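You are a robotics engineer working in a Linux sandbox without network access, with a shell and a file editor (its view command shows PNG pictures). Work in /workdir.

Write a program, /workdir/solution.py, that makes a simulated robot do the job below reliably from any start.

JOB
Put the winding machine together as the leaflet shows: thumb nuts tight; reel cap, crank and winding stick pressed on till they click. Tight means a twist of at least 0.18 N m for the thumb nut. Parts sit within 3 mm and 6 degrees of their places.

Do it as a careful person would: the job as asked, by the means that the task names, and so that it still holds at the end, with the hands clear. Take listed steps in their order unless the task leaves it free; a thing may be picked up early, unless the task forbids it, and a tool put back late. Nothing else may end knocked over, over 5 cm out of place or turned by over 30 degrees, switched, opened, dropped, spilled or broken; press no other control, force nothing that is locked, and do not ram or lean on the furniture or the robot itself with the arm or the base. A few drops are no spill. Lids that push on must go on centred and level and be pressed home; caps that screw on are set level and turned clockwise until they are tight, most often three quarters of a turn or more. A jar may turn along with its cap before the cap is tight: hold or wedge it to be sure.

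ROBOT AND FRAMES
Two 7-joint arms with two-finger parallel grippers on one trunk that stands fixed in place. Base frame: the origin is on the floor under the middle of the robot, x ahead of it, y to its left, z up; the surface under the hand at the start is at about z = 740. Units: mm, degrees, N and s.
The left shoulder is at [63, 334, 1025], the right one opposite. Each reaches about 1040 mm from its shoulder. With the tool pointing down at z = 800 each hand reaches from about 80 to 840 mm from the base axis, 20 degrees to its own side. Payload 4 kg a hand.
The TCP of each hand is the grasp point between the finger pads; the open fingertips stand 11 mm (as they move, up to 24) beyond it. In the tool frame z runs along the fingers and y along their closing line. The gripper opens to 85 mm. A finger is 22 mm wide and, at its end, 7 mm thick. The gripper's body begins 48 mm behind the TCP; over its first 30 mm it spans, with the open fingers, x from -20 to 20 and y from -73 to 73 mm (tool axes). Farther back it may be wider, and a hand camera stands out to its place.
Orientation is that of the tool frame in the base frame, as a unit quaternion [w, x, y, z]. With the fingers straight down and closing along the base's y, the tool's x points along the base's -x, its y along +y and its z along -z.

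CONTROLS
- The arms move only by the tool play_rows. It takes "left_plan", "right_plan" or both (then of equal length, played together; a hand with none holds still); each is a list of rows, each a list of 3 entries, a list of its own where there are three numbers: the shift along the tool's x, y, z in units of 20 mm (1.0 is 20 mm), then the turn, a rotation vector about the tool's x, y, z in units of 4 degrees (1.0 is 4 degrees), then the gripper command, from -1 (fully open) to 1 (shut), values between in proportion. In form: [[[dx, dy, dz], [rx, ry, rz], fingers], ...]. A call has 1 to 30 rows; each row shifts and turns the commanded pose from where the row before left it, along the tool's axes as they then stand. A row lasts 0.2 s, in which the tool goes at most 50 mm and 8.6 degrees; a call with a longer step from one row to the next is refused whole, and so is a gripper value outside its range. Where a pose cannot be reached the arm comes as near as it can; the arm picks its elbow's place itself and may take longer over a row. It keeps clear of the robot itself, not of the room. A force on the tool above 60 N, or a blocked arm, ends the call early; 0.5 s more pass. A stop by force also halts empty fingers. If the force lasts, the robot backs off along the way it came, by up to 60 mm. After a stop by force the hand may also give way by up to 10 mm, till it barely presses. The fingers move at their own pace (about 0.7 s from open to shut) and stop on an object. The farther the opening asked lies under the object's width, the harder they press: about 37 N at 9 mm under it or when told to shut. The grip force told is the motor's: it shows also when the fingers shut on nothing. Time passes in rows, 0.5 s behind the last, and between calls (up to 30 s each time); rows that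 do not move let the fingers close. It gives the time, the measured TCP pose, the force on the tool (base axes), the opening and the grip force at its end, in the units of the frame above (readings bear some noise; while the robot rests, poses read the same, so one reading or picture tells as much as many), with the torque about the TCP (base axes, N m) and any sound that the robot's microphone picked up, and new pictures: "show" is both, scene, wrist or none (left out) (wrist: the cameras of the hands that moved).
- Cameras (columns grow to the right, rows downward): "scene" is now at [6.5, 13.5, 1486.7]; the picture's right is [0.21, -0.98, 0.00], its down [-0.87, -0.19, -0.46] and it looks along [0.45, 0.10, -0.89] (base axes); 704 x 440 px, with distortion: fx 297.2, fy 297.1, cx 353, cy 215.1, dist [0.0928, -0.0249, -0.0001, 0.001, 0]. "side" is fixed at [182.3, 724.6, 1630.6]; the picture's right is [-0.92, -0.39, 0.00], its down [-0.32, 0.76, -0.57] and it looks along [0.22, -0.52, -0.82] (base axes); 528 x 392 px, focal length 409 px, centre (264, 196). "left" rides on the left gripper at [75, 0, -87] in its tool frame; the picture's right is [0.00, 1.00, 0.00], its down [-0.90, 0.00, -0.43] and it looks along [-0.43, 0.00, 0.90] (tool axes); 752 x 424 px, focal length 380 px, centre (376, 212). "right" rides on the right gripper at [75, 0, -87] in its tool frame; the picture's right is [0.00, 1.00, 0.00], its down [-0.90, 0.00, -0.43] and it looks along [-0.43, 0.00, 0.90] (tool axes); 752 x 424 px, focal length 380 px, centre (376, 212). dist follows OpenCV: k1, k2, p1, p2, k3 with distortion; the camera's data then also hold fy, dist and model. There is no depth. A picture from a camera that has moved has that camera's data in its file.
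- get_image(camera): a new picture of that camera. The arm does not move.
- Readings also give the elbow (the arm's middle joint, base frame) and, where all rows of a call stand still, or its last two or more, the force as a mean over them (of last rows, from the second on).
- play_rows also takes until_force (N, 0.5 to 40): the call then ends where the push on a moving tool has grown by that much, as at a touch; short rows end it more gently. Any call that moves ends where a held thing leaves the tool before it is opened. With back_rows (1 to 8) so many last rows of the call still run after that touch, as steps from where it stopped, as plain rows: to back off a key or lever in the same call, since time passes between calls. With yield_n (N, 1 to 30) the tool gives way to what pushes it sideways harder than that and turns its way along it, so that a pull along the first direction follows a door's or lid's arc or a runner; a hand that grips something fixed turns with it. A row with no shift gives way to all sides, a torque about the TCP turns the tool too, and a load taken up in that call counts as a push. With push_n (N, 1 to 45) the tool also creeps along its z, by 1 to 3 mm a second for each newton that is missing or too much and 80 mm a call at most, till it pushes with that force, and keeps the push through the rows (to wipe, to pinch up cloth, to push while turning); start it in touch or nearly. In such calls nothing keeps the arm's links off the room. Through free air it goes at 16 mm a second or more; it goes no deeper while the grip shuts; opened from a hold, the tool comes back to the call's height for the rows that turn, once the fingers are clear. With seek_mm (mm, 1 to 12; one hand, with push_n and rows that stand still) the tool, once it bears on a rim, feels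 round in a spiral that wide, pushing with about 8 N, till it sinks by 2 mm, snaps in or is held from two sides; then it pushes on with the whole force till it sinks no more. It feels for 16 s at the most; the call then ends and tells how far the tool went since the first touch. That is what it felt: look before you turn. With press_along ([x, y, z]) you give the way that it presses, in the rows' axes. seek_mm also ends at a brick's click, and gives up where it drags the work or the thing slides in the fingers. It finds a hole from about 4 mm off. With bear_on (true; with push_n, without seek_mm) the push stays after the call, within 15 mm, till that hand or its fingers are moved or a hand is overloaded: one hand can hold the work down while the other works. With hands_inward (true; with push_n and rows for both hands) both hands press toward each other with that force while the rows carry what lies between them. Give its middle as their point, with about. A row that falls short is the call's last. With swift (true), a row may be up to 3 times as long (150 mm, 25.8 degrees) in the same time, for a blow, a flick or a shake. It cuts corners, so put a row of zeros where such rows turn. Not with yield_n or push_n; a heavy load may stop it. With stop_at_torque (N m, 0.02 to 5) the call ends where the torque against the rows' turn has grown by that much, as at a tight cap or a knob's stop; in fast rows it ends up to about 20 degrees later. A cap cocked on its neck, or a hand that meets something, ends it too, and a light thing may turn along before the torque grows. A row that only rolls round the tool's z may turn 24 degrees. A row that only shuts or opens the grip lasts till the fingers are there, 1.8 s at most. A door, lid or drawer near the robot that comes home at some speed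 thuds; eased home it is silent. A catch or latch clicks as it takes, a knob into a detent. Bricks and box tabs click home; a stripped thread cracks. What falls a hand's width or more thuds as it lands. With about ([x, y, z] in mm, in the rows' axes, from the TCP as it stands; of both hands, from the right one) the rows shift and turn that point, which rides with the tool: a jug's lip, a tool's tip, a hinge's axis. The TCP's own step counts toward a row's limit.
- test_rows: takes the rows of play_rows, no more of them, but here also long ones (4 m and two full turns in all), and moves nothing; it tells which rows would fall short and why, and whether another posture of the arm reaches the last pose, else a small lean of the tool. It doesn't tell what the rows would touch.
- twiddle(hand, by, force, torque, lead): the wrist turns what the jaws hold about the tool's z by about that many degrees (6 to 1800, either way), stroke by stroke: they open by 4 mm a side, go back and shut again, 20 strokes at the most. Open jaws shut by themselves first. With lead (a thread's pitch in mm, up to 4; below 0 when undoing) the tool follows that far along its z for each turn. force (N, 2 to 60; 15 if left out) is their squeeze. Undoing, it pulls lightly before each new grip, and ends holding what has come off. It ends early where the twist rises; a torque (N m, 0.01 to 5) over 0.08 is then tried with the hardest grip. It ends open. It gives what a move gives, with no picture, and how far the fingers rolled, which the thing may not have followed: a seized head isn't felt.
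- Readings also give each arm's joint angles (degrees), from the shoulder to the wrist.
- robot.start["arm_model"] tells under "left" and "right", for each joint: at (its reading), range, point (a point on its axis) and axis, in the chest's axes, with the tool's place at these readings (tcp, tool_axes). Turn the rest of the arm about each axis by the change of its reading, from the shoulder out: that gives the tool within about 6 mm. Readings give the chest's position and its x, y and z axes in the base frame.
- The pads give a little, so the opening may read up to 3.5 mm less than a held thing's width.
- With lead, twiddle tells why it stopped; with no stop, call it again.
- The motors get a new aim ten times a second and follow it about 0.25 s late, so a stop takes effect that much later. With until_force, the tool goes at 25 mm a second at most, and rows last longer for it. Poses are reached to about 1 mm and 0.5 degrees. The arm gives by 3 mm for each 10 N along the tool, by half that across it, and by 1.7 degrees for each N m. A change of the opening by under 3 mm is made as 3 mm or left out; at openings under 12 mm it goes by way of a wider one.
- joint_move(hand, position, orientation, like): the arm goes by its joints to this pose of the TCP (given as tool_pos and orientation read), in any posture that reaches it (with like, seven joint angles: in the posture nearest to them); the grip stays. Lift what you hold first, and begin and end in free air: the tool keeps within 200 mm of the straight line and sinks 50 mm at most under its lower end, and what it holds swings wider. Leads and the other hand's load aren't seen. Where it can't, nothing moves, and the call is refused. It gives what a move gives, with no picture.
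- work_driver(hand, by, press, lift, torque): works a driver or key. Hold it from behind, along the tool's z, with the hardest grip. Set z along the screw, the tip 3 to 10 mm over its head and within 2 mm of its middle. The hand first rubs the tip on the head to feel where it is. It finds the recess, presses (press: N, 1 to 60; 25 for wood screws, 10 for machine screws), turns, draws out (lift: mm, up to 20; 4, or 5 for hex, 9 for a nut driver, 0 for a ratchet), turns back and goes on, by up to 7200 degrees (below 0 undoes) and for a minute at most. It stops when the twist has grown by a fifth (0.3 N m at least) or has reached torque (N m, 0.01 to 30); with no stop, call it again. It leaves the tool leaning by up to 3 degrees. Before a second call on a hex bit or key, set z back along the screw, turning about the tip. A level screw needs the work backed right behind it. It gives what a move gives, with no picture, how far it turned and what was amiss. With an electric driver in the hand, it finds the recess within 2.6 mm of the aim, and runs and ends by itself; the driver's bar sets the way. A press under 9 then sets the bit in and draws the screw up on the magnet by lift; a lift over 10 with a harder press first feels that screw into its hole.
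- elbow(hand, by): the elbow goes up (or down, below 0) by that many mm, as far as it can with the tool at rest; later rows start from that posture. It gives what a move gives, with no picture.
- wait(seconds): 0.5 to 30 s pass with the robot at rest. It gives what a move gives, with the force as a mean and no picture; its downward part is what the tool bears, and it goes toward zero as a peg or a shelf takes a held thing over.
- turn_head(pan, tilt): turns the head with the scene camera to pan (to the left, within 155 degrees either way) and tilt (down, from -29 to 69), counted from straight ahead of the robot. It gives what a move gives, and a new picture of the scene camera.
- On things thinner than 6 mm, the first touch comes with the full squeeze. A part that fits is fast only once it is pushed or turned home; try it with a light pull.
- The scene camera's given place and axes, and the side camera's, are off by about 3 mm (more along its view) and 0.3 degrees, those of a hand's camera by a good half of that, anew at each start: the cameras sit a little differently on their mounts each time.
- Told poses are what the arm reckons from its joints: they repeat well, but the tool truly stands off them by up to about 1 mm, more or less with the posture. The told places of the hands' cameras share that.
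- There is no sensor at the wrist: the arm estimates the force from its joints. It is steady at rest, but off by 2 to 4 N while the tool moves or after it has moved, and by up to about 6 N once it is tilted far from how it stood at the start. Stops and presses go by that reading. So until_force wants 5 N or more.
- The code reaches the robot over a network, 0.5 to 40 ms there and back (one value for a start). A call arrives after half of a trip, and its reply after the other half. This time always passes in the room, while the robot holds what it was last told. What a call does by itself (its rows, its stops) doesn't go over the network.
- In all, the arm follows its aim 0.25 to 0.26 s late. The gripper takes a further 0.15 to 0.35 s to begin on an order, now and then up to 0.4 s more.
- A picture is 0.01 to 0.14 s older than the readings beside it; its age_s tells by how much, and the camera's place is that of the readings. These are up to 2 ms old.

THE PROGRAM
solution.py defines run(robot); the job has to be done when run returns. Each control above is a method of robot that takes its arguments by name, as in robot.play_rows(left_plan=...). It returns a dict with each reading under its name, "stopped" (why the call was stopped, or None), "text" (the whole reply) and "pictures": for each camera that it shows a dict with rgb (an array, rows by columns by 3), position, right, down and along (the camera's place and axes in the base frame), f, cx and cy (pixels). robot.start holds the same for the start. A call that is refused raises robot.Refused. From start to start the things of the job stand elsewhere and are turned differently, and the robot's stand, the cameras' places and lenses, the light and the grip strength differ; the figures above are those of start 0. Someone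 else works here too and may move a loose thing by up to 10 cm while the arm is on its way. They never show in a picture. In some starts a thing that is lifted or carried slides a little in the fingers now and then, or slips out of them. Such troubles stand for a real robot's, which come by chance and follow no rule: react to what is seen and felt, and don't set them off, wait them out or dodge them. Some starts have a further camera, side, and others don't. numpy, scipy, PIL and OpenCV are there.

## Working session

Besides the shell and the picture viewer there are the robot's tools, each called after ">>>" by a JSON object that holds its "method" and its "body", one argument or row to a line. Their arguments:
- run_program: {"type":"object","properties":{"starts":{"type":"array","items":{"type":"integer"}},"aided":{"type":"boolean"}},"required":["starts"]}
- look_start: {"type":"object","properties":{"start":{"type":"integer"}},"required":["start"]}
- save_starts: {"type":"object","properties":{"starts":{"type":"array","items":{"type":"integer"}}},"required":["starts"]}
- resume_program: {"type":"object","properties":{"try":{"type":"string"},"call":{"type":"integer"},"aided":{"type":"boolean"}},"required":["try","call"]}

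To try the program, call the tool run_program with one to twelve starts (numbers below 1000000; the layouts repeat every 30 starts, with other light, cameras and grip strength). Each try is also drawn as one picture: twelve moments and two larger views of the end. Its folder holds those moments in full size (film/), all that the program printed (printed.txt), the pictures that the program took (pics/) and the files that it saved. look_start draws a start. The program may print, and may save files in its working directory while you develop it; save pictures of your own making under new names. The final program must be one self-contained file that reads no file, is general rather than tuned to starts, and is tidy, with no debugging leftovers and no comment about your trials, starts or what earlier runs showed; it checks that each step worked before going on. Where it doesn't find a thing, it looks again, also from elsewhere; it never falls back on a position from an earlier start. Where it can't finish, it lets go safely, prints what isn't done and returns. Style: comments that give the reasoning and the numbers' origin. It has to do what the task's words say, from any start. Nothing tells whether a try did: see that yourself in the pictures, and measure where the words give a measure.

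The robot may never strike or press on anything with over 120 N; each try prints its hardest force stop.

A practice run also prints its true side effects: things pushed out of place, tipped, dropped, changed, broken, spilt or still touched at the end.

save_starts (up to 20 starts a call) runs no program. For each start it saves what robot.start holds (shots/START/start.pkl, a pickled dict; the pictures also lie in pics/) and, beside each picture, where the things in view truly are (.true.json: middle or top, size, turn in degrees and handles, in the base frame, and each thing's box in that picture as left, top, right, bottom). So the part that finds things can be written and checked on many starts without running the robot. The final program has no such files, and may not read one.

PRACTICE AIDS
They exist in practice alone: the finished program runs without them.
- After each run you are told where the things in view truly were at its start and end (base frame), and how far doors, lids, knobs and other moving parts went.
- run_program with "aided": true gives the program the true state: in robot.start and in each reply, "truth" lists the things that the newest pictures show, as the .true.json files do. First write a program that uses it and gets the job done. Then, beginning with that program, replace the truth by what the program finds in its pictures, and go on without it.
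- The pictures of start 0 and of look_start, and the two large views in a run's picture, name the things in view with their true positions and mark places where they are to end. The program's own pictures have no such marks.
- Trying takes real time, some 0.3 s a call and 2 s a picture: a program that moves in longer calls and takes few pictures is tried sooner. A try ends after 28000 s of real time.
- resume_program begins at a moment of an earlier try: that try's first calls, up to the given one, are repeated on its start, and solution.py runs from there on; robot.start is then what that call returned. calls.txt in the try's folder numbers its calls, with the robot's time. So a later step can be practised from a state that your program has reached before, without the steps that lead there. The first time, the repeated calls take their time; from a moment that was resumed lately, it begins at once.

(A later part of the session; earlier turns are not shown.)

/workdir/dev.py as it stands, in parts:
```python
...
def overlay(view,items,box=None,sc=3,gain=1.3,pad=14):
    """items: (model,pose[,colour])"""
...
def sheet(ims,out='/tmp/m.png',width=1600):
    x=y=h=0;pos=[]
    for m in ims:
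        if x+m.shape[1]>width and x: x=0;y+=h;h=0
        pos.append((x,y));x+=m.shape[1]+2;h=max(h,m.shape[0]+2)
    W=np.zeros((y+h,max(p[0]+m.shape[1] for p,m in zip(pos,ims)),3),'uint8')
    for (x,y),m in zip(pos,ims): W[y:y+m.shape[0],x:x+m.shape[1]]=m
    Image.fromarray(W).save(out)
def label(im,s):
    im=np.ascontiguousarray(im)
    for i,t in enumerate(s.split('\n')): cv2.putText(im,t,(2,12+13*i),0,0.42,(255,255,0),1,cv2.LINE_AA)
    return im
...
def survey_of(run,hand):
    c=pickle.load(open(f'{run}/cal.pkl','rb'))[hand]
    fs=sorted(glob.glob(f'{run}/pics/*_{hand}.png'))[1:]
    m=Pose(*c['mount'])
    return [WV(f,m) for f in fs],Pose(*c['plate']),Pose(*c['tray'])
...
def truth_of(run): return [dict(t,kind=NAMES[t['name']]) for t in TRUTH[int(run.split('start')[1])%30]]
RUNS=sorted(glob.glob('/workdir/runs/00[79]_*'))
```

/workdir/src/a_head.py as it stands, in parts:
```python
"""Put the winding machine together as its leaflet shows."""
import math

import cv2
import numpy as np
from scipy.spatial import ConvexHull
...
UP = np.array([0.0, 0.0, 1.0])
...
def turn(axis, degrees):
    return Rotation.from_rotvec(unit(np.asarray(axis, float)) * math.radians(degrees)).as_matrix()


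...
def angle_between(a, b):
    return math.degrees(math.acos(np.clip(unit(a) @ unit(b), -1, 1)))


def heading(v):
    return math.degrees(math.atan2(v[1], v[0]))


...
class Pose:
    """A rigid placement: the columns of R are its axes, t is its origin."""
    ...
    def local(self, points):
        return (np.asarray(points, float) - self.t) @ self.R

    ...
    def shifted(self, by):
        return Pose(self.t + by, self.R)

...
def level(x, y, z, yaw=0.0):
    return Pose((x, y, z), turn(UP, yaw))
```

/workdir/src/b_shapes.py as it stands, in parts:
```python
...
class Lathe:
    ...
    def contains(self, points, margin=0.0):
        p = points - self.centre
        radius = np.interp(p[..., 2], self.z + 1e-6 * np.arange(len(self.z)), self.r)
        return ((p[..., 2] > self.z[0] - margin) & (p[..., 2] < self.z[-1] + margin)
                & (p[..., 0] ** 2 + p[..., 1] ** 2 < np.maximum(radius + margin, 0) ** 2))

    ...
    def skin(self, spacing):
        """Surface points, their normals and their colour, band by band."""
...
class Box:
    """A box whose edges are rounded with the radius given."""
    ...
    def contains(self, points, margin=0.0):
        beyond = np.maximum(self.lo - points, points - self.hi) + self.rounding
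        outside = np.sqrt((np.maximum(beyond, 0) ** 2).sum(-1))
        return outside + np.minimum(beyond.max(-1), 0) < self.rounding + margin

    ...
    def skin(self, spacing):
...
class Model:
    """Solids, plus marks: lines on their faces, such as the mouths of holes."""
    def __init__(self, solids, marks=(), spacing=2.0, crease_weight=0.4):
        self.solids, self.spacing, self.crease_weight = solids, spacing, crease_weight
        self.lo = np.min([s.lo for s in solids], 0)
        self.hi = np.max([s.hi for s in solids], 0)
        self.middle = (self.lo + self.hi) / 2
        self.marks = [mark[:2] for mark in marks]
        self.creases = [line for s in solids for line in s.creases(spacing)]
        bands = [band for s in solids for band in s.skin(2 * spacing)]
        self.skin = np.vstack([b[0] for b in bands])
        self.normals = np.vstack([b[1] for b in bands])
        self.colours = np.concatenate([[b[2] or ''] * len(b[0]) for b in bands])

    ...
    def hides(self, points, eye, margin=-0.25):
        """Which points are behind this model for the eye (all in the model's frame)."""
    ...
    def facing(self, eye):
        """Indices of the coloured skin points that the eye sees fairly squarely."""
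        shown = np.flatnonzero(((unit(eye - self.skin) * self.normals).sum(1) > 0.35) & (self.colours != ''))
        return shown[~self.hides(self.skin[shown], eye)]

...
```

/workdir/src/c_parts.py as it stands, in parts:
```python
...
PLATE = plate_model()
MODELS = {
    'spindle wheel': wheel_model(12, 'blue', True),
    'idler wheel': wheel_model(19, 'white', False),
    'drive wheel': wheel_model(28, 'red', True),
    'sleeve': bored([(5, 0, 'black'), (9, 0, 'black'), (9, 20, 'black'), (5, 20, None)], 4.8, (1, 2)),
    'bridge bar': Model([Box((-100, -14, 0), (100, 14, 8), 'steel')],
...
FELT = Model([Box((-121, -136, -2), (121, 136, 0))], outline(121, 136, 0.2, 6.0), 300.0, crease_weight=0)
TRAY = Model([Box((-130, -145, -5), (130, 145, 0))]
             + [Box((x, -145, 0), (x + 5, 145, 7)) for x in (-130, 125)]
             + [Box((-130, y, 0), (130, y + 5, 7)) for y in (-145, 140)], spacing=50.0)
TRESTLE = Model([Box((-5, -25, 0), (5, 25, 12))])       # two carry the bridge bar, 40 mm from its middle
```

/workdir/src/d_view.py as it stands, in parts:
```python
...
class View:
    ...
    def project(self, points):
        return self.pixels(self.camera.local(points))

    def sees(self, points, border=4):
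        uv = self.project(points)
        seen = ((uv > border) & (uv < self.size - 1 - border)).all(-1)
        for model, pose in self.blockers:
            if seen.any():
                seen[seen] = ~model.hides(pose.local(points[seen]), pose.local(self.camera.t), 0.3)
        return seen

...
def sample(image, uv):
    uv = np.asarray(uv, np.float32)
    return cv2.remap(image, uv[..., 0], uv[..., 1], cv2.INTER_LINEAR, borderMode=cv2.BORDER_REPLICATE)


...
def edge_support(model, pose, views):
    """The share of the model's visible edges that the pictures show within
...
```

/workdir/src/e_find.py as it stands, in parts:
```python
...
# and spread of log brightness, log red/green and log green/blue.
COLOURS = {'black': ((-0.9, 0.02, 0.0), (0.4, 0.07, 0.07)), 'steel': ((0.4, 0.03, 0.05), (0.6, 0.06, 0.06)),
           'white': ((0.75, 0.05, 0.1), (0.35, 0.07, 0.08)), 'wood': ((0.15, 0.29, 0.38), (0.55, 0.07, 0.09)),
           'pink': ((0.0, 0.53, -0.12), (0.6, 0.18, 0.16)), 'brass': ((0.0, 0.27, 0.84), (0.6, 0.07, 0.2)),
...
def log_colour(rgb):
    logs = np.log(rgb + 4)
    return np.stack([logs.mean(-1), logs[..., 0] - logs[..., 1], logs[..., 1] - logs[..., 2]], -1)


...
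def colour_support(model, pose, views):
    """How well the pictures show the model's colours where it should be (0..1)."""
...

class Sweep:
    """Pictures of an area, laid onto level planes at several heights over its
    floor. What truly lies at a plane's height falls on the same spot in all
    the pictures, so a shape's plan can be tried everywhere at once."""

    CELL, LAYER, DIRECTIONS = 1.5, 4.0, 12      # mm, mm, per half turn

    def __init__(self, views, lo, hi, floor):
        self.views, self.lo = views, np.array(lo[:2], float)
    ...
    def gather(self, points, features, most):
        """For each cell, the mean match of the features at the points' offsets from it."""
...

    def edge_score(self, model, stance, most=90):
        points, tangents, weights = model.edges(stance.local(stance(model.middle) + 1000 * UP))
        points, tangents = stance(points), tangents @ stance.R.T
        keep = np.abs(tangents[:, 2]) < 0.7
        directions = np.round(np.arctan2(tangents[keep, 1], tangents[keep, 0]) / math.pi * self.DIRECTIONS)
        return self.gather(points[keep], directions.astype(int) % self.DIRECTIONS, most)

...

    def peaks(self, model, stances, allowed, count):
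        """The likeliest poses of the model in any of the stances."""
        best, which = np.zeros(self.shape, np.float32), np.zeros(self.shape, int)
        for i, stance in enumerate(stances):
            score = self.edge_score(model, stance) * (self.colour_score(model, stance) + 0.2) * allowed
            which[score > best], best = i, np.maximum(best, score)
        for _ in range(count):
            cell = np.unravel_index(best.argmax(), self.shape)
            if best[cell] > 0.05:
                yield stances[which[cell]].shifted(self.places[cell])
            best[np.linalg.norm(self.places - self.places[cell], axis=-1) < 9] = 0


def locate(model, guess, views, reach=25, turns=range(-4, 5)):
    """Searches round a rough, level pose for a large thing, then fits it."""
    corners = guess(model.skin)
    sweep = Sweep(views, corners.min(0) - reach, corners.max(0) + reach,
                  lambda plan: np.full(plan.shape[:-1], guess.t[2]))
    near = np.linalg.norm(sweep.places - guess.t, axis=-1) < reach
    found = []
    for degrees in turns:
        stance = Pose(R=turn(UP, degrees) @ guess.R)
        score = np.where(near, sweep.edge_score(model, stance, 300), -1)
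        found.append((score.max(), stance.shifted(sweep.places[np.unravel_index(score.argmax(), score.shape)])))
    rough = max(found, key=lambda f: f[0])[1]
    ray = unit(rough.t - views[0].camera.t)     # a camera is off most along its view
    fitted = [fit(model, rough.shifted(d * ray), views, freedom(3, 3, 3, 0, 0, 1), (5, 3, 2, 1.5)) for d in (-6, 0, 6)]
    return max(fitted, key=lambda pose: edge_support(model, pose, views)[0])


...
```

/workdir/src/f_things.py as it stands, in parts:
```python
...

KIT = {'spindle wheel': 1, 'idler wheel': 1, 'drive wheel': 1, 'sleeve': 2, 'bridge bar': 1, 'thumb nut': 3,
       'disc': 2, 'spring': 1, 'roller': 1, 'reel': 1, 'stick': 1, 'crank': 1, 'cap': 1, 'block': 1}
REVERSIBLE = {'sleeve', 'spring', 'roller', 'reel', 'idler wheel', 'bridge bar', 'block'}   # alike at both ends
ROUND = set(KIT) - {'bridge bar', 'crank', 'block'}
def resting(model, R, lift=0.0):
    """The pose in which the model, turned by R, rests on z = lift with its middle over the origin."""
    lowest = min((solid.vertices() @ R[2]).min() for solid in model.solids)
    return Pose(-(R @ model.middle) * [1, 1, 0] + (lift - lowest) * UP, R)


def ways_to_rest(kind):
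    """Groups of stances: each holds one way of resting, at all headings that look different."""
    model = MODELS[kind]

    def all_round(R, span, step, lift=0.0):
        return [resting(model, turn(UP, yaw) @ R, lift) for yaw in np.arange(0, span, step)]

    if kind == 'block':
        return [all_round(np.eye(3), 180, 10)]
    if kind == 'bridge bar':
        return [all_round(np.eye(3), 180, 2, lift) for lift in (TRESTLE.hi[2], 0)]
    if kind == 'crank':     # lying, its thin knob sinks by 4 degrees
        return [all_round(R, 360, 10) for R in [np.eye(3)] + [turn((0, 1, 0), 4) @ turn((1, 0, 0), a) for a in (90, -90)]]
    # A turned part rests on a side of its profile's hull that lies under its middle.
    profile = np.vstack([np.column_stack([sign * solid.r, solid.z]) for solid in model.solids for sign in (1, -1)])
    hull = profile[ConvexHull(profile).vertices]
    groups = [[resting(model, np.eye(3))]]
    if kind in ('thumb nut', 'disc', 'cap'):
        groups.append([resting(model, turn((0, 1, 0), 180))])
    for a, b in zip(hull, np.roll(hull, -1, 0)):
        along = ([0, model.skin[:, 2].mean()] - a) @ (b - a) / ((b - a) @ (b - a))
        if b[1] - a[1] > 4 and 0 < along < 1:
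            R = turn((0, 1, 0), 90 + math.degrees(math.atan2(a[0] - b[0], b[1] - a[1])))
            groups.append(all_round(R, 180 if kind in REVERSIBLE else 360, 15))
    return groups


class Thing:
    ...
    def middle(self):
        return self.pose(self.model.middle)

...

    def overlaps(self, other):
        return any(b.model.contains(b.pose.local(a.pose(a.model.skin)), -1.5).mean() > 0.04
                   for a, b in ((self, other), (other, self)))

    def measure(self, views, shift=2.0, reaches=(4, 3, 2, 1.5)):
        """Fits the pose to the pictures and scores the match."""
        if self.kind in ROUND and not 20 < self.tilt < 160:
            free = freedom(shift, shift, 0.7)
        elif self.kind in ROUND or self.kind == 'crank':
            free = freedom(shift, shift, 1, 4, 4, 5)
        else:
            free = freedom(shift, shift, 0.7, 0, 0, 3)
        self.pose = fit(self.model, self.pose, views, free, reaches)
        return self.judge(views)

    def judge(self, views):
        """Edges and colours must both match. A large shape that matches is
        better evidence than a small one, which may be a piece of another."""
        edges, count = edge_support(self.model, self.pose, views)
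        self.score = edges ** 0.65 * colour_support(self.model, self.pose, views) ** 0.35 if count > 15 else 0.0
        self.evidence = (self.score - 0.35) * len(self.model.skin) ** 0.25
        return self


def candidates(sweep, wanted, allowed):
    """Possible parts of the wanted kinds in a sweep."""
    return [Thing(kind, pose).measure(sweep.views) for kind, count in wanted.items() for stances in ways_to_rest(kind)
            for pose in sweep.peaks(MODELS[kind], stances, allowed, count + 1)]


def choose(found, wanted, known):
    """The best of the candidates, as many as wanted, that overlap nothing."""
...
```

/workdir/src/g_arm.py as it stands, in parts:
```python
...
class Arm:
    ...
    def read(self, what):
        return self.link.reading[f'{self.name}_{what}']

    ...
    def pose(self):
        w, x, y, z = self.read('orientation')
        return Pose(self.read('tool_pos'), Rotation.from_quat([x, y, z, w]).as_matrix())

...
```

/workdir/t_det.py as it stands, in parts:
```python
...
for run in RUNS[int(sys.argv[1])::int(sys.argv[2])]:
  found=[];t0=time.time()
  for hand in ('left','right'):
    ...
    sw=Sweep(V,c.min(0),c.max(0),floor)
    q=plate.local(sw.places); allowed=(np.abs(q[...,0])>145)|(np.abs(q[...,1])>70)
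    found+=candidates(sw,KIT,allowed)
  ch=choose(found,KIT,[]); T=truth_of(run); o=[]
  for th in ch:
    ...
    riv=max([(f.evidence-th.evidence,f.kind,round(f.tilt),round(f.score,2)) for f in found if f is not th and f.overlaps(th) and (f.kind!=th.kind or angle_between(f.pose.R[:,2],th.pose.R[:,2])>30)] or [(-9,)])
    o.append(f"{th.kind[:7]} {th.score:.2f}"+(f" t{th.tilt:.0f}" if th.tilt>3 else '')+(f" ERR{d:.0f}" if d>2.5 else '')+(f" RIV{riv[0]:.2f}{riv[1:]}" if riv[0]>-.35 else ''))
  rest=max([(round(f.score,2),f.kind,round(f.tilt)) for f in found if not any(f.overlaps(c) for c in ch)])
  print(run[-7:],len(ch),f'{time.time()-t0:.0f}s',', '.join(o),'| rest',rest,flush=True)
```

View /tmp/m.png

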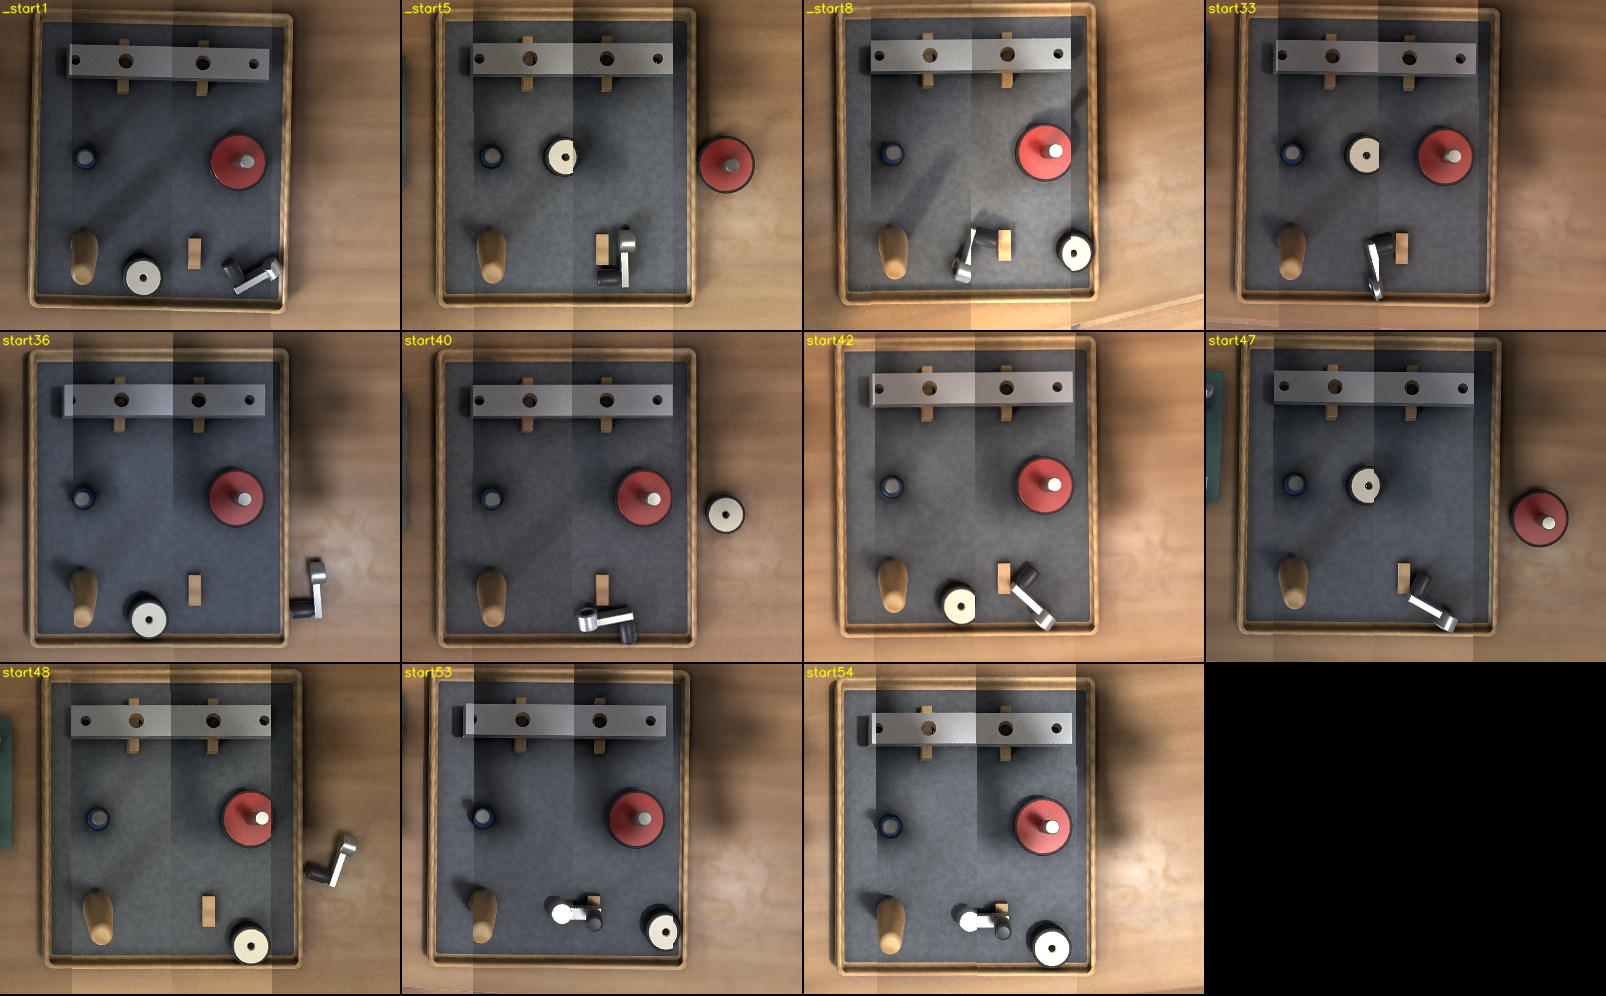

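```bash
cd /workdir; python3 - <<'E'
s=open('/workdir/src/f_things.py').read()
s=s.replace('''        return any(b.model.contains(b.pose.local(a.pose(a.model.skin)), -1.5).mean() > 0.04
                   for a, b in ((self, other), (other, self)))''','''        return any(b.model.contains(b.pose.local(a.pose(a.model.skin - 2 * a.model.normals))).mean() > 0.04
                   for a, b in ((self, other), (other, self)))''')
a=s.index('def candidates(')
s=s[:a]+'''def recognise(sweeps, wanted, known):
    """The parts that the sweeps show, at most as many of each kind as wanted.
    Kinds not found clearly at first are sought more widely among the rest."""
    found, chosen = [], []
    for breadth in (1, 8):
        sure = [thing for thing in chosen if thing.score > 0.6]
        for sweep in sweeps:
            allowed = ~sweep.covered(known + sure)
            for kind, count in (wanted - Counter(thing.kind for thing in sure)).items():
                for stances in ways_to_rest(kind):
                    poses = sweep.peaks(MODELS[kind], stances, allowed, count + breadth)
                    found += [Thing(kind, pose).measure(sweep.views) for pose in poses]
        chosen = []
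        for thing in sorted(found, key=lambda thing: -thing.evidence):
            if (thing.score > 0.45 and sum(other.kind == thing.kind for other in chosen) < wanted[thing.kind]
                    and not any(thing.overlaps(other) for other in known + chosen)):
                chosen.append(thing)
    recognise.found = found
    return chosen
'''
s=s.replace("KIT = {'spindle wheel': 1,","KIT = Counter({'spindle wheel': 1,").replace("'cap': 1, 'block': 1}\n","'cap': 1, 'block': 1})\n").replace("       'disc': 2, 'spring'","               'disc': 2, 'spring'")
s=s.replace("def ways_to_rest","@lru_cache(None)\ndef ways_to_rest")
open('/workdir/src/f_things.py','w').write(s)
s=open('/workdir/src/e_find.py').read()
s=s.replace('''    def peaks(self''','''    def covered(self, things):
        """The cells on which these things stand."""
        return np.any([thing.model.contains(thing.pose.local(self.places + height * UP), 1.5)
                       for thing in things for height in (4, 16)], 0)

    def peaks(self''')
open('/workdir/src/e_find.py','w').write(s)
s=open('/workdir/src/a_head.py').read()
s=s.replace("import math\n","import math\nfrom collections import Counter\nfrom functools import lru_cache\n")
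open('/workdir/src/a_head.py','w').write(s)
s=open('/workdir/src/c_parts.py').read()
s=s.replace("for y in (-145, 140)], spacing=50.0)","for y in (-145, 140)], spacing=4.0)")
open('/workdir/src/c_parts.py','w').write(s)
s=open('/workdir/t_det.py').read()
s=s.replace("found=[];t0","sweeps=[];known=[];t0").replace("""    q=plate.local(sw.places); allowed=(np.abs(q[...,0])>145)|(np.abs(q[...,1])>70)
    found+=candidates(sw,KIT,allowed)
  ch=choose(found,KIT,[]);""","""    sweeps.append(sw); known+=[Thing('tray',tray,TRAY),Thing('plate',plate,PLATE)]
  ch=recognise(sweeps,KIT,known); found=recognise.found;""").replace("for c in ch)])","for c in ch+known)])").replace("riv[0]>-.35","riv[0]>-.2")
s=s.replace("o.append(f","V=sweeps[int(th.middle[1]<plate.t[1])].views\n    if th.score<.62 or th.tilt>3 or d>2.5 or riv[0]>-.2: o.append(f").replace("{th.score:.2f}\"","{th.score:.2f}(e{edge_support(th.model,th.pose,V)[0]:.2f} c{colour_support(th.model,th.pose,V):.2f})\"")
open('/workdir/t_det.py','w').write(s)
E
cat > par.sh <<'E'
#!/bin/bash
export OMP_NUM_THREADS=1 OPENBLAS_NUM_THREADS=1; (python3 $1 0 2 > /tmp/a.txt 2>&1 & python3 $1 1 2 > /tmp/b.txt 2>&1; wait); cat /tmp/a.txt /tmp/b.txt | sed 's/np.float64//g'
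E
chmod +x par.sh; ./par.sh t_det.py
```

```text
_start1 18 30s crank 0.62(e0.74 c0.44) t90, sleeve 0.53(e0.81 c0.24) | rest ((0.56), 'disc', 87)
_start8 18 34s roller 0.70(e0.76 c0.61) t90, crank 0.62(e0.72 c0.47) t90, spindle 0.58(e0.71 c0.39), block 0.54(e0.74 c0.30) | rest ((0.62), 'sleeve', 103)
start36 18 36s crank 0.58(e0.73 c0.37) t91 | rest ((0.55), 'spring', 92)
start42 18 34s crank 0.55(e0.58 c0.50) t93 ERR3 RIV-0.13('spring', 88, (0.58)) | rest ((0.49), 'block', 0)
start48 18 36s crank 0.54(e0.75 c0.29) t89, roller 0.59(e0.66 c0.47) | rest ((0.47), 'spring', 87)
start54 18 27s stick 0.47(e0.34 c0.83) t97 RIV-0.12('block', 0, (0.47)), block 0.46(e0.33 c0.86) | rest ((0.6), 'sleeve', 102)
_start5 18 28s cap 0.70(e0.76 c0.61) RIV-0.14('cap', 180, (0.66)), crank 0.62(e0.73 c0.45) t95 | rest ((0.56), 'spring', 87)
start33 18 31s roller 0.73(e0.83 c0.58) t90, crank 0.65(e0.76 c0.49) t89, block 0.59(e0.81 c0.33), sleeve 0.53(e0.80 c0.25) | rest ((0.56), 'spring', 85)
start40 18 35s crank 0.59(e0.74 c0.40) t90, spring 0.64(e0.60 c0.73) t87 ERR448 RIV0.88('bridge bar', 0, (0.69)) | rest ((0.6), 'disc', 89)
start47 18 35s crank 0.59(e0.62 c0.53) t97, block 0.61(e0.60 c0.63) | rest ((0.57), 'block', 0)
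start53 18 27s stick 0.45(e0.42 c0.51), block 0.48(e0.34 c0.93) RIV-0.03('stick', 96, (0.44)) | rest ((0.61), 'bridge bar', 0)
```

```bash
cd /workdir; cat >> dev.py <<'E'
def load_sweeps(run):
  sweeps=[];known=[]
  for hand in ('left','right'):
    V,plate,tr=survey_of(run,hand); V=V[3:7]; side=1 if hand=='left' else -1
    tray=locate(FELT,Pose([*tr.t[:2],745],tr.R),V)
    g=tray(np.stack([*np.meshgrid(np.linspace(-110,110,20),np.linspace(-120,120,20)),np.zeros((20,20))],-1).reshape(-1,3))
    g=np.median(np.vstack([log_colour(sample(v.rgb,v.project(g[v.sees(g)])[None])[0]) for v in V if v.sees(g).any()]),0)
    for v in V: v.grey=g
    def floor(plan,tray=tray):
        q=(plan-tray.t[:2])@tray.R[:2,:2]; return np.where((np.abs(q)<(128,143)).all(-1),745.,740.)
    c=tray([(-side*x,y,0) for x in (-150,270) for y in (-170,200)])
    sweeps.append(Sweep(V,c.min(0),c.max(0),floor)); known+=[Thing('tray',tray,TRAY),Thing('plate',plate,PLATE)]
  return sweeps,known,plate
def show(th,V,n=2,sc=3):
    V2=[v for v in V if v.sees(th.pose(th.model.skin)).mean()>.5][:n]
    return [label(overlay(v,[(th.model,th.pose)],sc=sc,pad=16),f'{th.kind} t{th.tilt:.0f}\n{th.score:.2f} e{edge_support(th.model,th.pose,[v])[0]:.2f} c{colour_support(th.model,th.pose,[v]):.2f}') for v in V2]
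E
cat > t_1.py <<'E'
from dev import *
ims=[]
for run in ['runs/009_start40','runs/009_start54','runs/009_start33']:
    sweeps,known,plate=load_sweeps(run); ch=recognise(sweeps,KIT,known); F=recognise.found
    rest=sorted([f for f in F if not any(f.overlaps(c) for c in ch+known)],key=lambda f:-f.score)[:2]
    S=[t for t in ch if t.score<.6 or (t.kind=='spring' and t.tilt>9)]+rest
    tray=known[2].pose
    if '54' in run: S.append(Thing('stick',tray@level(-75,-78,0)).measure(sweeps[1].views,5,(10,7,4,2))); print(tray.local(S[-1].pose.t),[(tray.local(f.pose.t).round(),round(f.score,2)) for f in F if f.kind=='stick' and f.tilt<5])
    if '40' in run: print([(f.middle.round(),round(f.score,2),round(f.evidence,2),[k.kind for k in ch+known if f.overlaps(k)]) for f in F if f.kind=='spring' and f.score>.6])
    for t in S:
        if t.kind!='bridge bar': ims+=show(t,sweeps[int(t.middle[1]<plate.t[1])].views)
sheet(ims)
E
python3 t_1.py | sed 's/np.float64//g; s/array//g'
```

```text
[(([507., 230., 752.]), (0.76), (1.42), ['tray']), (([ 628., -201.,  752.]), (0.64), (1.01), ['spring'])]
[-74.8848131  -85.19250805   1.4618082 ] [(([-812.,   16.,   -5.]), (0.28)), (([-645., -188.,    0.]), (0.29)), (([-109.,  124.,    0.]), (0.25)), (([  90., -123.,   -0.]), (0.25)), (([-812.,   16.,   -5.]), (0.28)), (([-519.,   77.,    0.]), (0.2)), (([-735.,   52.,    0.]), (0.23)), (([-650., -194.,    0.]), (0.26)), (([-593., -158.,    1.]), (0.16)), (([-702.,   56.,   -0.]), (0.17)), (([-734.,   45.,    0.]), (0.25)), (([-492., -172.,    0.]), (0.19)), (([-532., -152.,    0.]), (0.17)), (([-109.,  124.,    0.]), (0.25)), (([ 79., 127.,   0.]), (0.24)), (([-60., 126.,   0.]), (0.27)), (([107., 122.,   0.]), (0.27)), (([ 65., 127.,   0.]), (0.27)), (([ 90., 126.,   0.]), (0.23)), (([  8.,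 127.,   0.]), (0.25)), (([ 23., 127.,   0.]), (0.3)), (([-14., 126.,   0.]), (0.23))]
```

View /tmp/m.png

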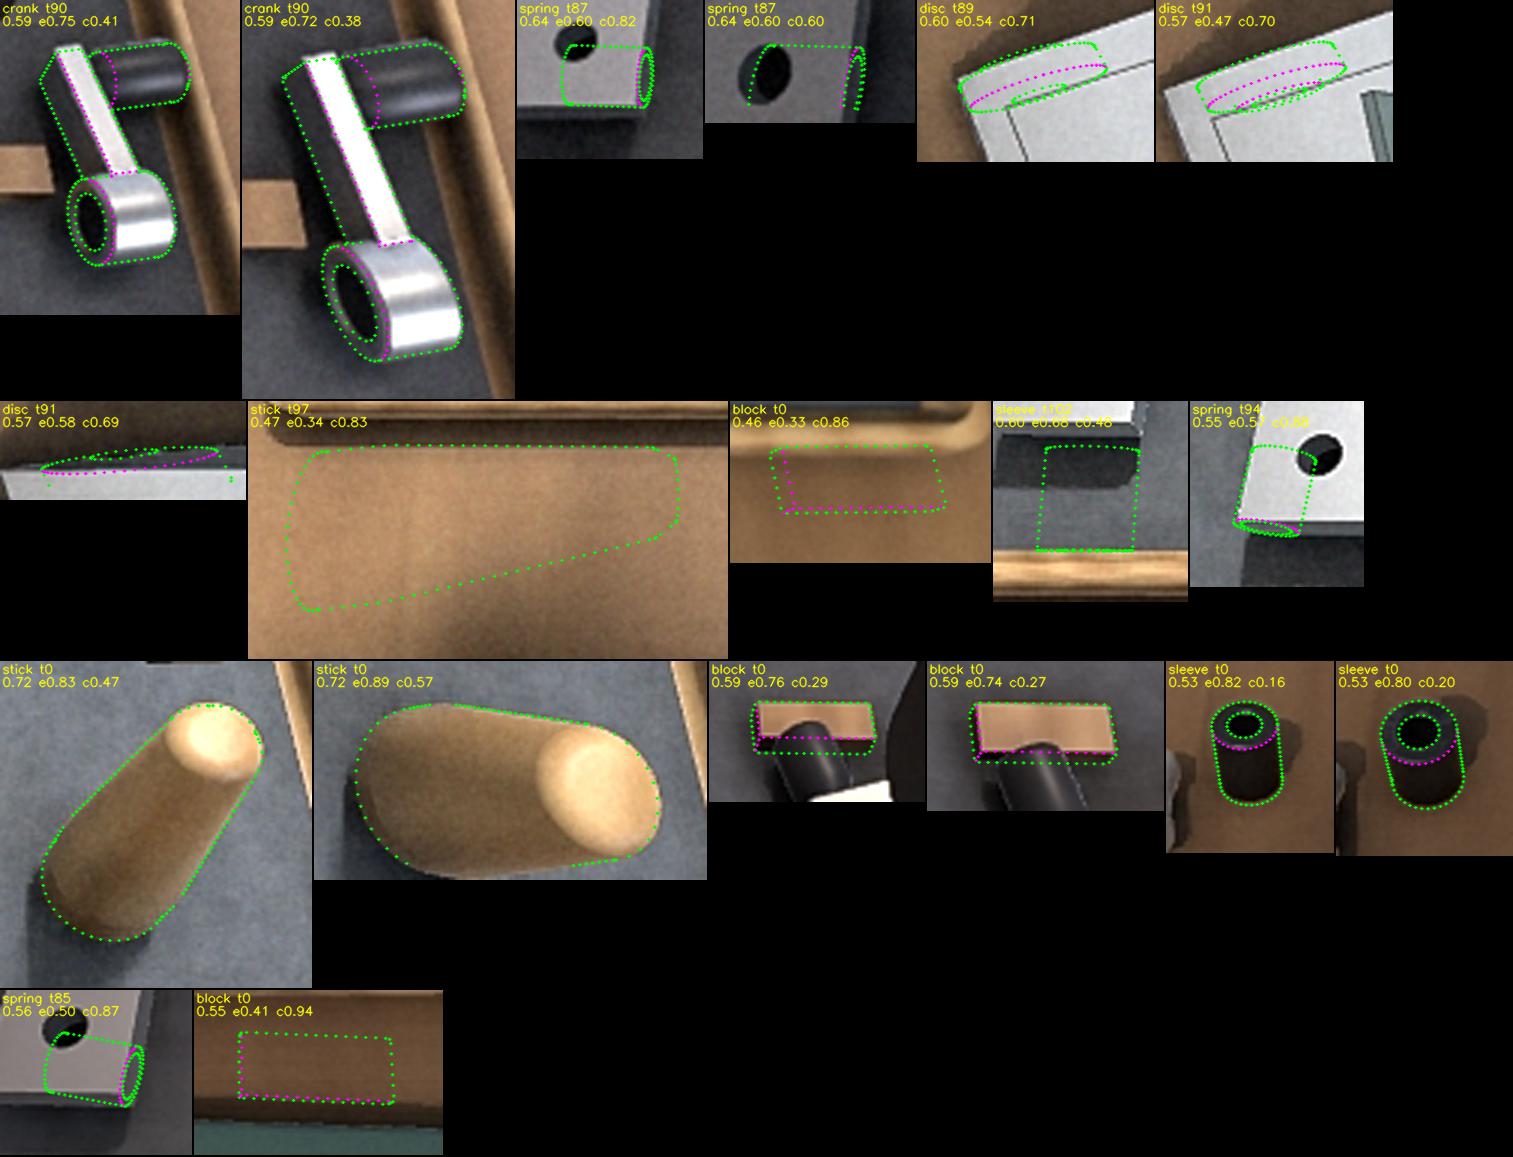

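```bash
cd /workdir; python3 - <<'E'
s=open('/workdir/src/e_find.py').read()
a=s.index("    def edge_score(self"); b=s.index("    def covered(")
s=s[:a]+'''    def edge_score(self, plan, yaw, most=100):
        directions = np.round((plan.headings + yaw) / 180 * self.DIRECTIONS).astype(int) % self.DIRECTIONS
        return self.gather(plan.edges @ turn(UP, yaw).T, directions, most)

    def colour_score(self, plan, yaw):
        return self.gather(plan.skin @ turn(UP, yaw).T, plan.colours, 30)

'''+s[b:]
a=s.index("    def peaks(self"); b=s.index("def locate(")
s=s[:a]+'''    def peaks(self, plan, allowed, count):
        """The likeliest poses of a shape."""
        best, yaws = np.zeros(self.shape, np.float32), np.zeros(self.shape)
        for yaw in plan.yaws:
            score = self.edge_score(plan, yaw) * (self.colour_score(plan, yaw) + 0.2) * allowed
            yaws[score > best], best = yaw, np.maximum(best, score)
        for _ in range(count):
            cell = np.unravel_index(best.argmax(), self.shape)
            if best[cell] > 0.03:
                yield level(*self.places[cell], yaws[cell]) @ plan.stance
            best[np.linalg.norm(self.places - self.places[cell], axis=-1) < 9] = 0


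'''+s[b:]
s=s.replace('''class Sweep:''','''class Plan:
    """A model resting in one stance, as cameras above it see it: its roughly
    level edges and its coloured skin. yaws are the headings worth trying."""

    def __init__(self, model, stance, yaws):
        self.stance, self.yaws = stance, yaws
        eyes = stance.local(stance(model.middle) + [(x, y, 1000) for x in (-300, 300) for y in (-300, 300)])
        points, tangents, weights = (np.concatenate(column) for column in zip(*map(model.edges, eyes)))
        tangents = tangents @ stance.R.T
        keep = np.random.default_rng(0).permutation(np.flatnonzero((np.abs(tangents[:, 2]) < 0.7) & (weights == 1)))
        self.edges, self.headings = stance(points[keep]), np.degrees(np.arctan2(tangents[keep, 1], tangents[keep, 0]))
        shown = model.facing(eyes.mean(0))
        self.skin, self.colours = stance(model.skin[shown]), model.colours[shown]


class Sweep:''')
s=s.replace('''def locate(model, guess, views, reach=25, turns=range(-4, 5)):''','''def locate(model, guess, views, reach=25, turns=4):''')
s=s.replace('''    found = []
    for degrees in turns:
        stance = Pose(R=turn(UP, degrees) @ guess.R)
        score = np.where(near, sweep.edge_score(model, stance, 300), -1)
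        found.append((score.max(), stance.shifted(sweep.places[np.unravel_index(score.argmax(), score.shape)])))
''','''    plan, found = Plan(model, Pose(), heading(guess.R[:, 0]) + np.arange(-turns, turns + 1)), []
    for yaw in plan.yaws:
        score = np.where(near, sweep.edge_score(plan, yaw, 300), -1)
        found.append((score.max(), level(*sweep.places[np.unravel_index(score.argmax(), score.shape)], yaw)))
''')
s=s.replace("'black': ((-0.9, 0.02, 0.0), (0.4, 0.07, 0.07)), 'steel': ((0.4, 0.03, 0.05), (0.6, 0.06, 0.06))","'black': ((-1.0, 0.04, 0.02), (0.55, 0.13, 0.13)), 'steel': ((0.4, 0.04, 0.05), (0.8, 0.08, 0.08))")
s=s.replace("'wood': ((0.15, 0.29, 0.38), (0.55, 0.07, 0.09))","'wood': ((0.25, 0.29, 0.36), (0.65, 0.08, 0.1))")
open('/workdir/src/e_find.py','w').write(s)
s=open('/workdir/src/f_things.py').read()
s=s.replace('''    """Groups of stances: each holds one way of resting, at all headings that look different."""''','''    """The plans of a part, one for each way in which it can rest."""''')
s=s.replace("return [resting(model, turn(UP, yaw) @ R, lift) for yaw in np.arange(0, span, step)]","return Plan(model, resting(model, R, lift), np.arange(0, span, step))")
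s=s.replace("groups = [[resting(model, np.eye(3))]]","plans = [all_round(np.eye(3), 1, 1)]").replace("groups.append([resting(model, turn((0, 1, 0), 180))])","plans.append(all_round(turn((0, 1, 0), 180), 1, 1))").replace("groups.append","plans.append").replace("return groups","return plans")
s=s.replace('''                for stances in ways_to_rest(kind):
                    poses = sweep.peaks(MODELS[kind], stances, allowed, count + breadth)
''','''                for plan in ways_to_rest(kind):
                    poses = sweep.peaks(plan, allowed, count + breadth)
''')
a=s.index("    def overlaps("); b=s.index("    def measure(")
s=s[:a]+'''    def overlaps(self, other):
        """Whether the two cannot both be there: they share room, or this one is all but hidden under the other."""
        if np.linalg.norm(self.middle - other.middle) > self.model.radius + other.model.radius:
            return False
        core, other_core = (a.pose(a.model.skin - 2.5 * a.model.normals) for a in (self, other))
        return (other.model.contains(other.pose.local(core)).mean() > 0.05
                or self.model.contains(self.pose.local(other_core)).mean() > 0.05
                or other.model.hides(other.pose.local(core), other.pose.local(self.middle + 1000 * UP)).mean() > 0.6)

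'''+s[b:]
s=s.replace("edges ** 0.65 * colour_support(self.model, self.pose, views) ** 0.35","edges * colour_support(self.model, self.pose, views) ** 0.3")
s=s.replace("(self.score - 0.35)","(self.score - 0.3)").replace("thing.score > 0.6]","thing.score > 0.55]").replace("thing.score > 0.45","thing.score > 0.4")
open('/workdir/src/f_things.py','w').write(s)
s=open('/workdir/src/b_shapes.py').read()
s=s.replace("self.middle = (self.lo + self.hi) / 2","self.middle, self.radius = (self.lo + self.hi) / 2, np.linalg.norm(self.hi - self.lo) / 2")
open('/workdir/src/b_shapes.py','w').write(s)
s=open('/workdir/src/c_parts.py').read()
s=s.replace('''TRAY = Model([Box((-130, -145, -5), (130, 145, 0))]
             + [Box((x, -145, 0), (x + 5, 145, 7)) for x in (-130, 125)]
             + [Box((-130, y, 0), (130, y + 5, 7)) for y in (-145, 140)], spacing=4.0)''','''RIM = Model([Box((x, -145, -5), (x + 5, 145, 7)) for x in (-130, 125)]
            + [Box((-130, y, -5), (130, y + 5, 7)) for y in (-145, 140)])''')
open('/workdir/src/c_parts.py','w').write(s)
E
sed -i 's/tray,TRAY)/tray,RIM)/' dev.py; cat > t_det.py <<'E'
from dev import *
for run in RUNS[int(sys.argv[1])::int(sys.argv[2])]:
  t0=time.time(); sweeps,known,plate=load_sweeps(run)
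  ch=recognise(sweeps,KIT,known); found=recognise.found; T=truth_of(run); o=[]
  for th in ch:
    d=min([np.linalg.norm(th.middle-t['centre']) for t in T if t['kind']==th.kind] or [0])
    riv=max([(f.evidence-th.evidence,f.kind,round(f.tilt),round(f.score,2)) for f in found if f is not th and f.overlaps(th) and (f.kind!=th.kind or angle_between(f.pose.R[:,2],th.pose.R[:,2])>30)] or [(-9,)])
    V=sweeps[int(th.middle[1]<plate.t[1])].views
    if th.score<.6 or th.tilt>3 or d>2.5 or riv[0]>-.25 or th.kind=='stick': o.append(f"{th.kind[:7]} {th.score:.2f}(e{edge_support(th.model,th.pose,V)[0]:.2f} c{colour_support(th.model,th.pose,V):.2f})"+(f" t{th.tilt:.0f}" if th.tilt>3 else '')+(f" ERR{d:.0f}" if d>2.5 else '')+(f" RIV{riv[0]:.2f}{riv[1:]}" if riv[0]>-.25 else ''))
  rest=max([(round(f.score,2),f.kind,round(f.tilt)) for f in found if not any(f.overlaps(c) for c in ch+known)])
  print(run[-7:],len(ch),f'{time.time()-t0:.0f}s',', '.join(o),'| rest',rest,flush=True)
E
./par.sh t_det.py
```

```text
_start1 18 25s stick 0.80(e0.90 c0.66), crank 0.63(e0.74 c0.59) t90 | rest ((0.38), 'drive wheel', 122)
_start8 18 27s sleeve 0.78(e0.86 c0.73) t91 ERR471, stick 0.66(e0.82 c0.47), crank 0.61(e0.72 c0.58) t91, roller 0.65(e0.75 c0.62) t89, spindle 0.59(e0.71 c0.53), block 0.56(e0.74 c0.40) | rest ((0.62), 'sleeve', 0)
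start36 18 30s stick 0.70(e0.82 c0.59), sleeve 0.59(e0.63 c0.79), crank 0.52(e0.66 c0.43) t94 ERR3 | rest ((0.39), 'block', 0)
start42 17 32s stick 0.76(e0.88 c0.61), thumb n 0.61(e0.72 c0.56) RIV-0.15('thumb nut', 37, (0.57)) | rest ((0.45), 'sleeve', 79)
start48 18 27s stick 0.73(e0.86 c0.59), crank 0.57(e0.75 c0.39) t89, thumb n 0.59(e0.69 c0.61), thumb n 0.59(e0.70 c0.56), roller 0.53(e0.66 c0.47) | rest ((0.54), 'sleeve', 104)
start54 17 25s stick 0.71(e0.85 c0.55) | rest ((0.37), 'bridge bar', 0)
_start5 18 25s stick 0.73(e0.87 c0.55), crank 0.63(e0.73 c0.61) t94, cap 0.65(e0.76 c0.61) RIV-0.20('cap', 180, (0.6)), thumb n 0.60(e0.70 c0.58), thumb n 0.58(e0.67 c0.64) | rest ((0.39), 'sleeve', 92)
start33 18 32s stick 0.72(e0.84 c0.60), roller 0.70(e0.82 c0.58) t90, sleeve 0.59(e0.80 c0.36), crank 0.51(e0.60 c0.57) t92 ERR4 RIV-0.12('sleeve', 100, (0.53)) | rest ((0.38), 'drive wheel', 122)
start40 18 23s stick 0.73(e0.86 c0.59), crank 0.60(e0.74 c0.50) t90 | rest ((0.48), 'disc', 91)
start47 18 31s stick 0.72(e0.84 c0.59), thumb n 0.60(e0.72 c0.53), crank 0.55(e0.62 c0.65) t97, thumb n 0.59(e0.69 c0.60) | rest ((0.53), 'block', 0)
start53 17 25s stick 0.75(e0.87 c0.60), thumb n 0.57(e0.65 c0.66), disc 0.58(e0.62 c0.77) | rest ((0.52), 'sleeve', 100)
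```

```bash
cd /workdir
cat > t_1.py <<'E'
from dev import *
ims=[]
for run in ['runs/007_start8','runs/009_start42','runs/009_start48','runs/009_start47']:
    sweeps,known,plate=load_sweeps(run); ch=recognise(sweeps,KIT,known); F=recognise.found
    rest=sorted([f for f in F if not any(f.overlaps(c) for c in ch+known)],key=lambda f:-f.score)[:1]
    S=[t for t in ch if (t.kind=='sleeve' and t.tilt>9)]+rest+sorted([f for f in F if f.kind=='crank'],key=lambda f:-f.score)[:1]
    for t in S: ims+=show(t,sweeps[int(t.middle[1]<plate.t[1])].views,3)
sheet(ims)
E
python3 t_1.py | sed 's/np.float64//g; s/array//g'
```

```text
(no output)
```

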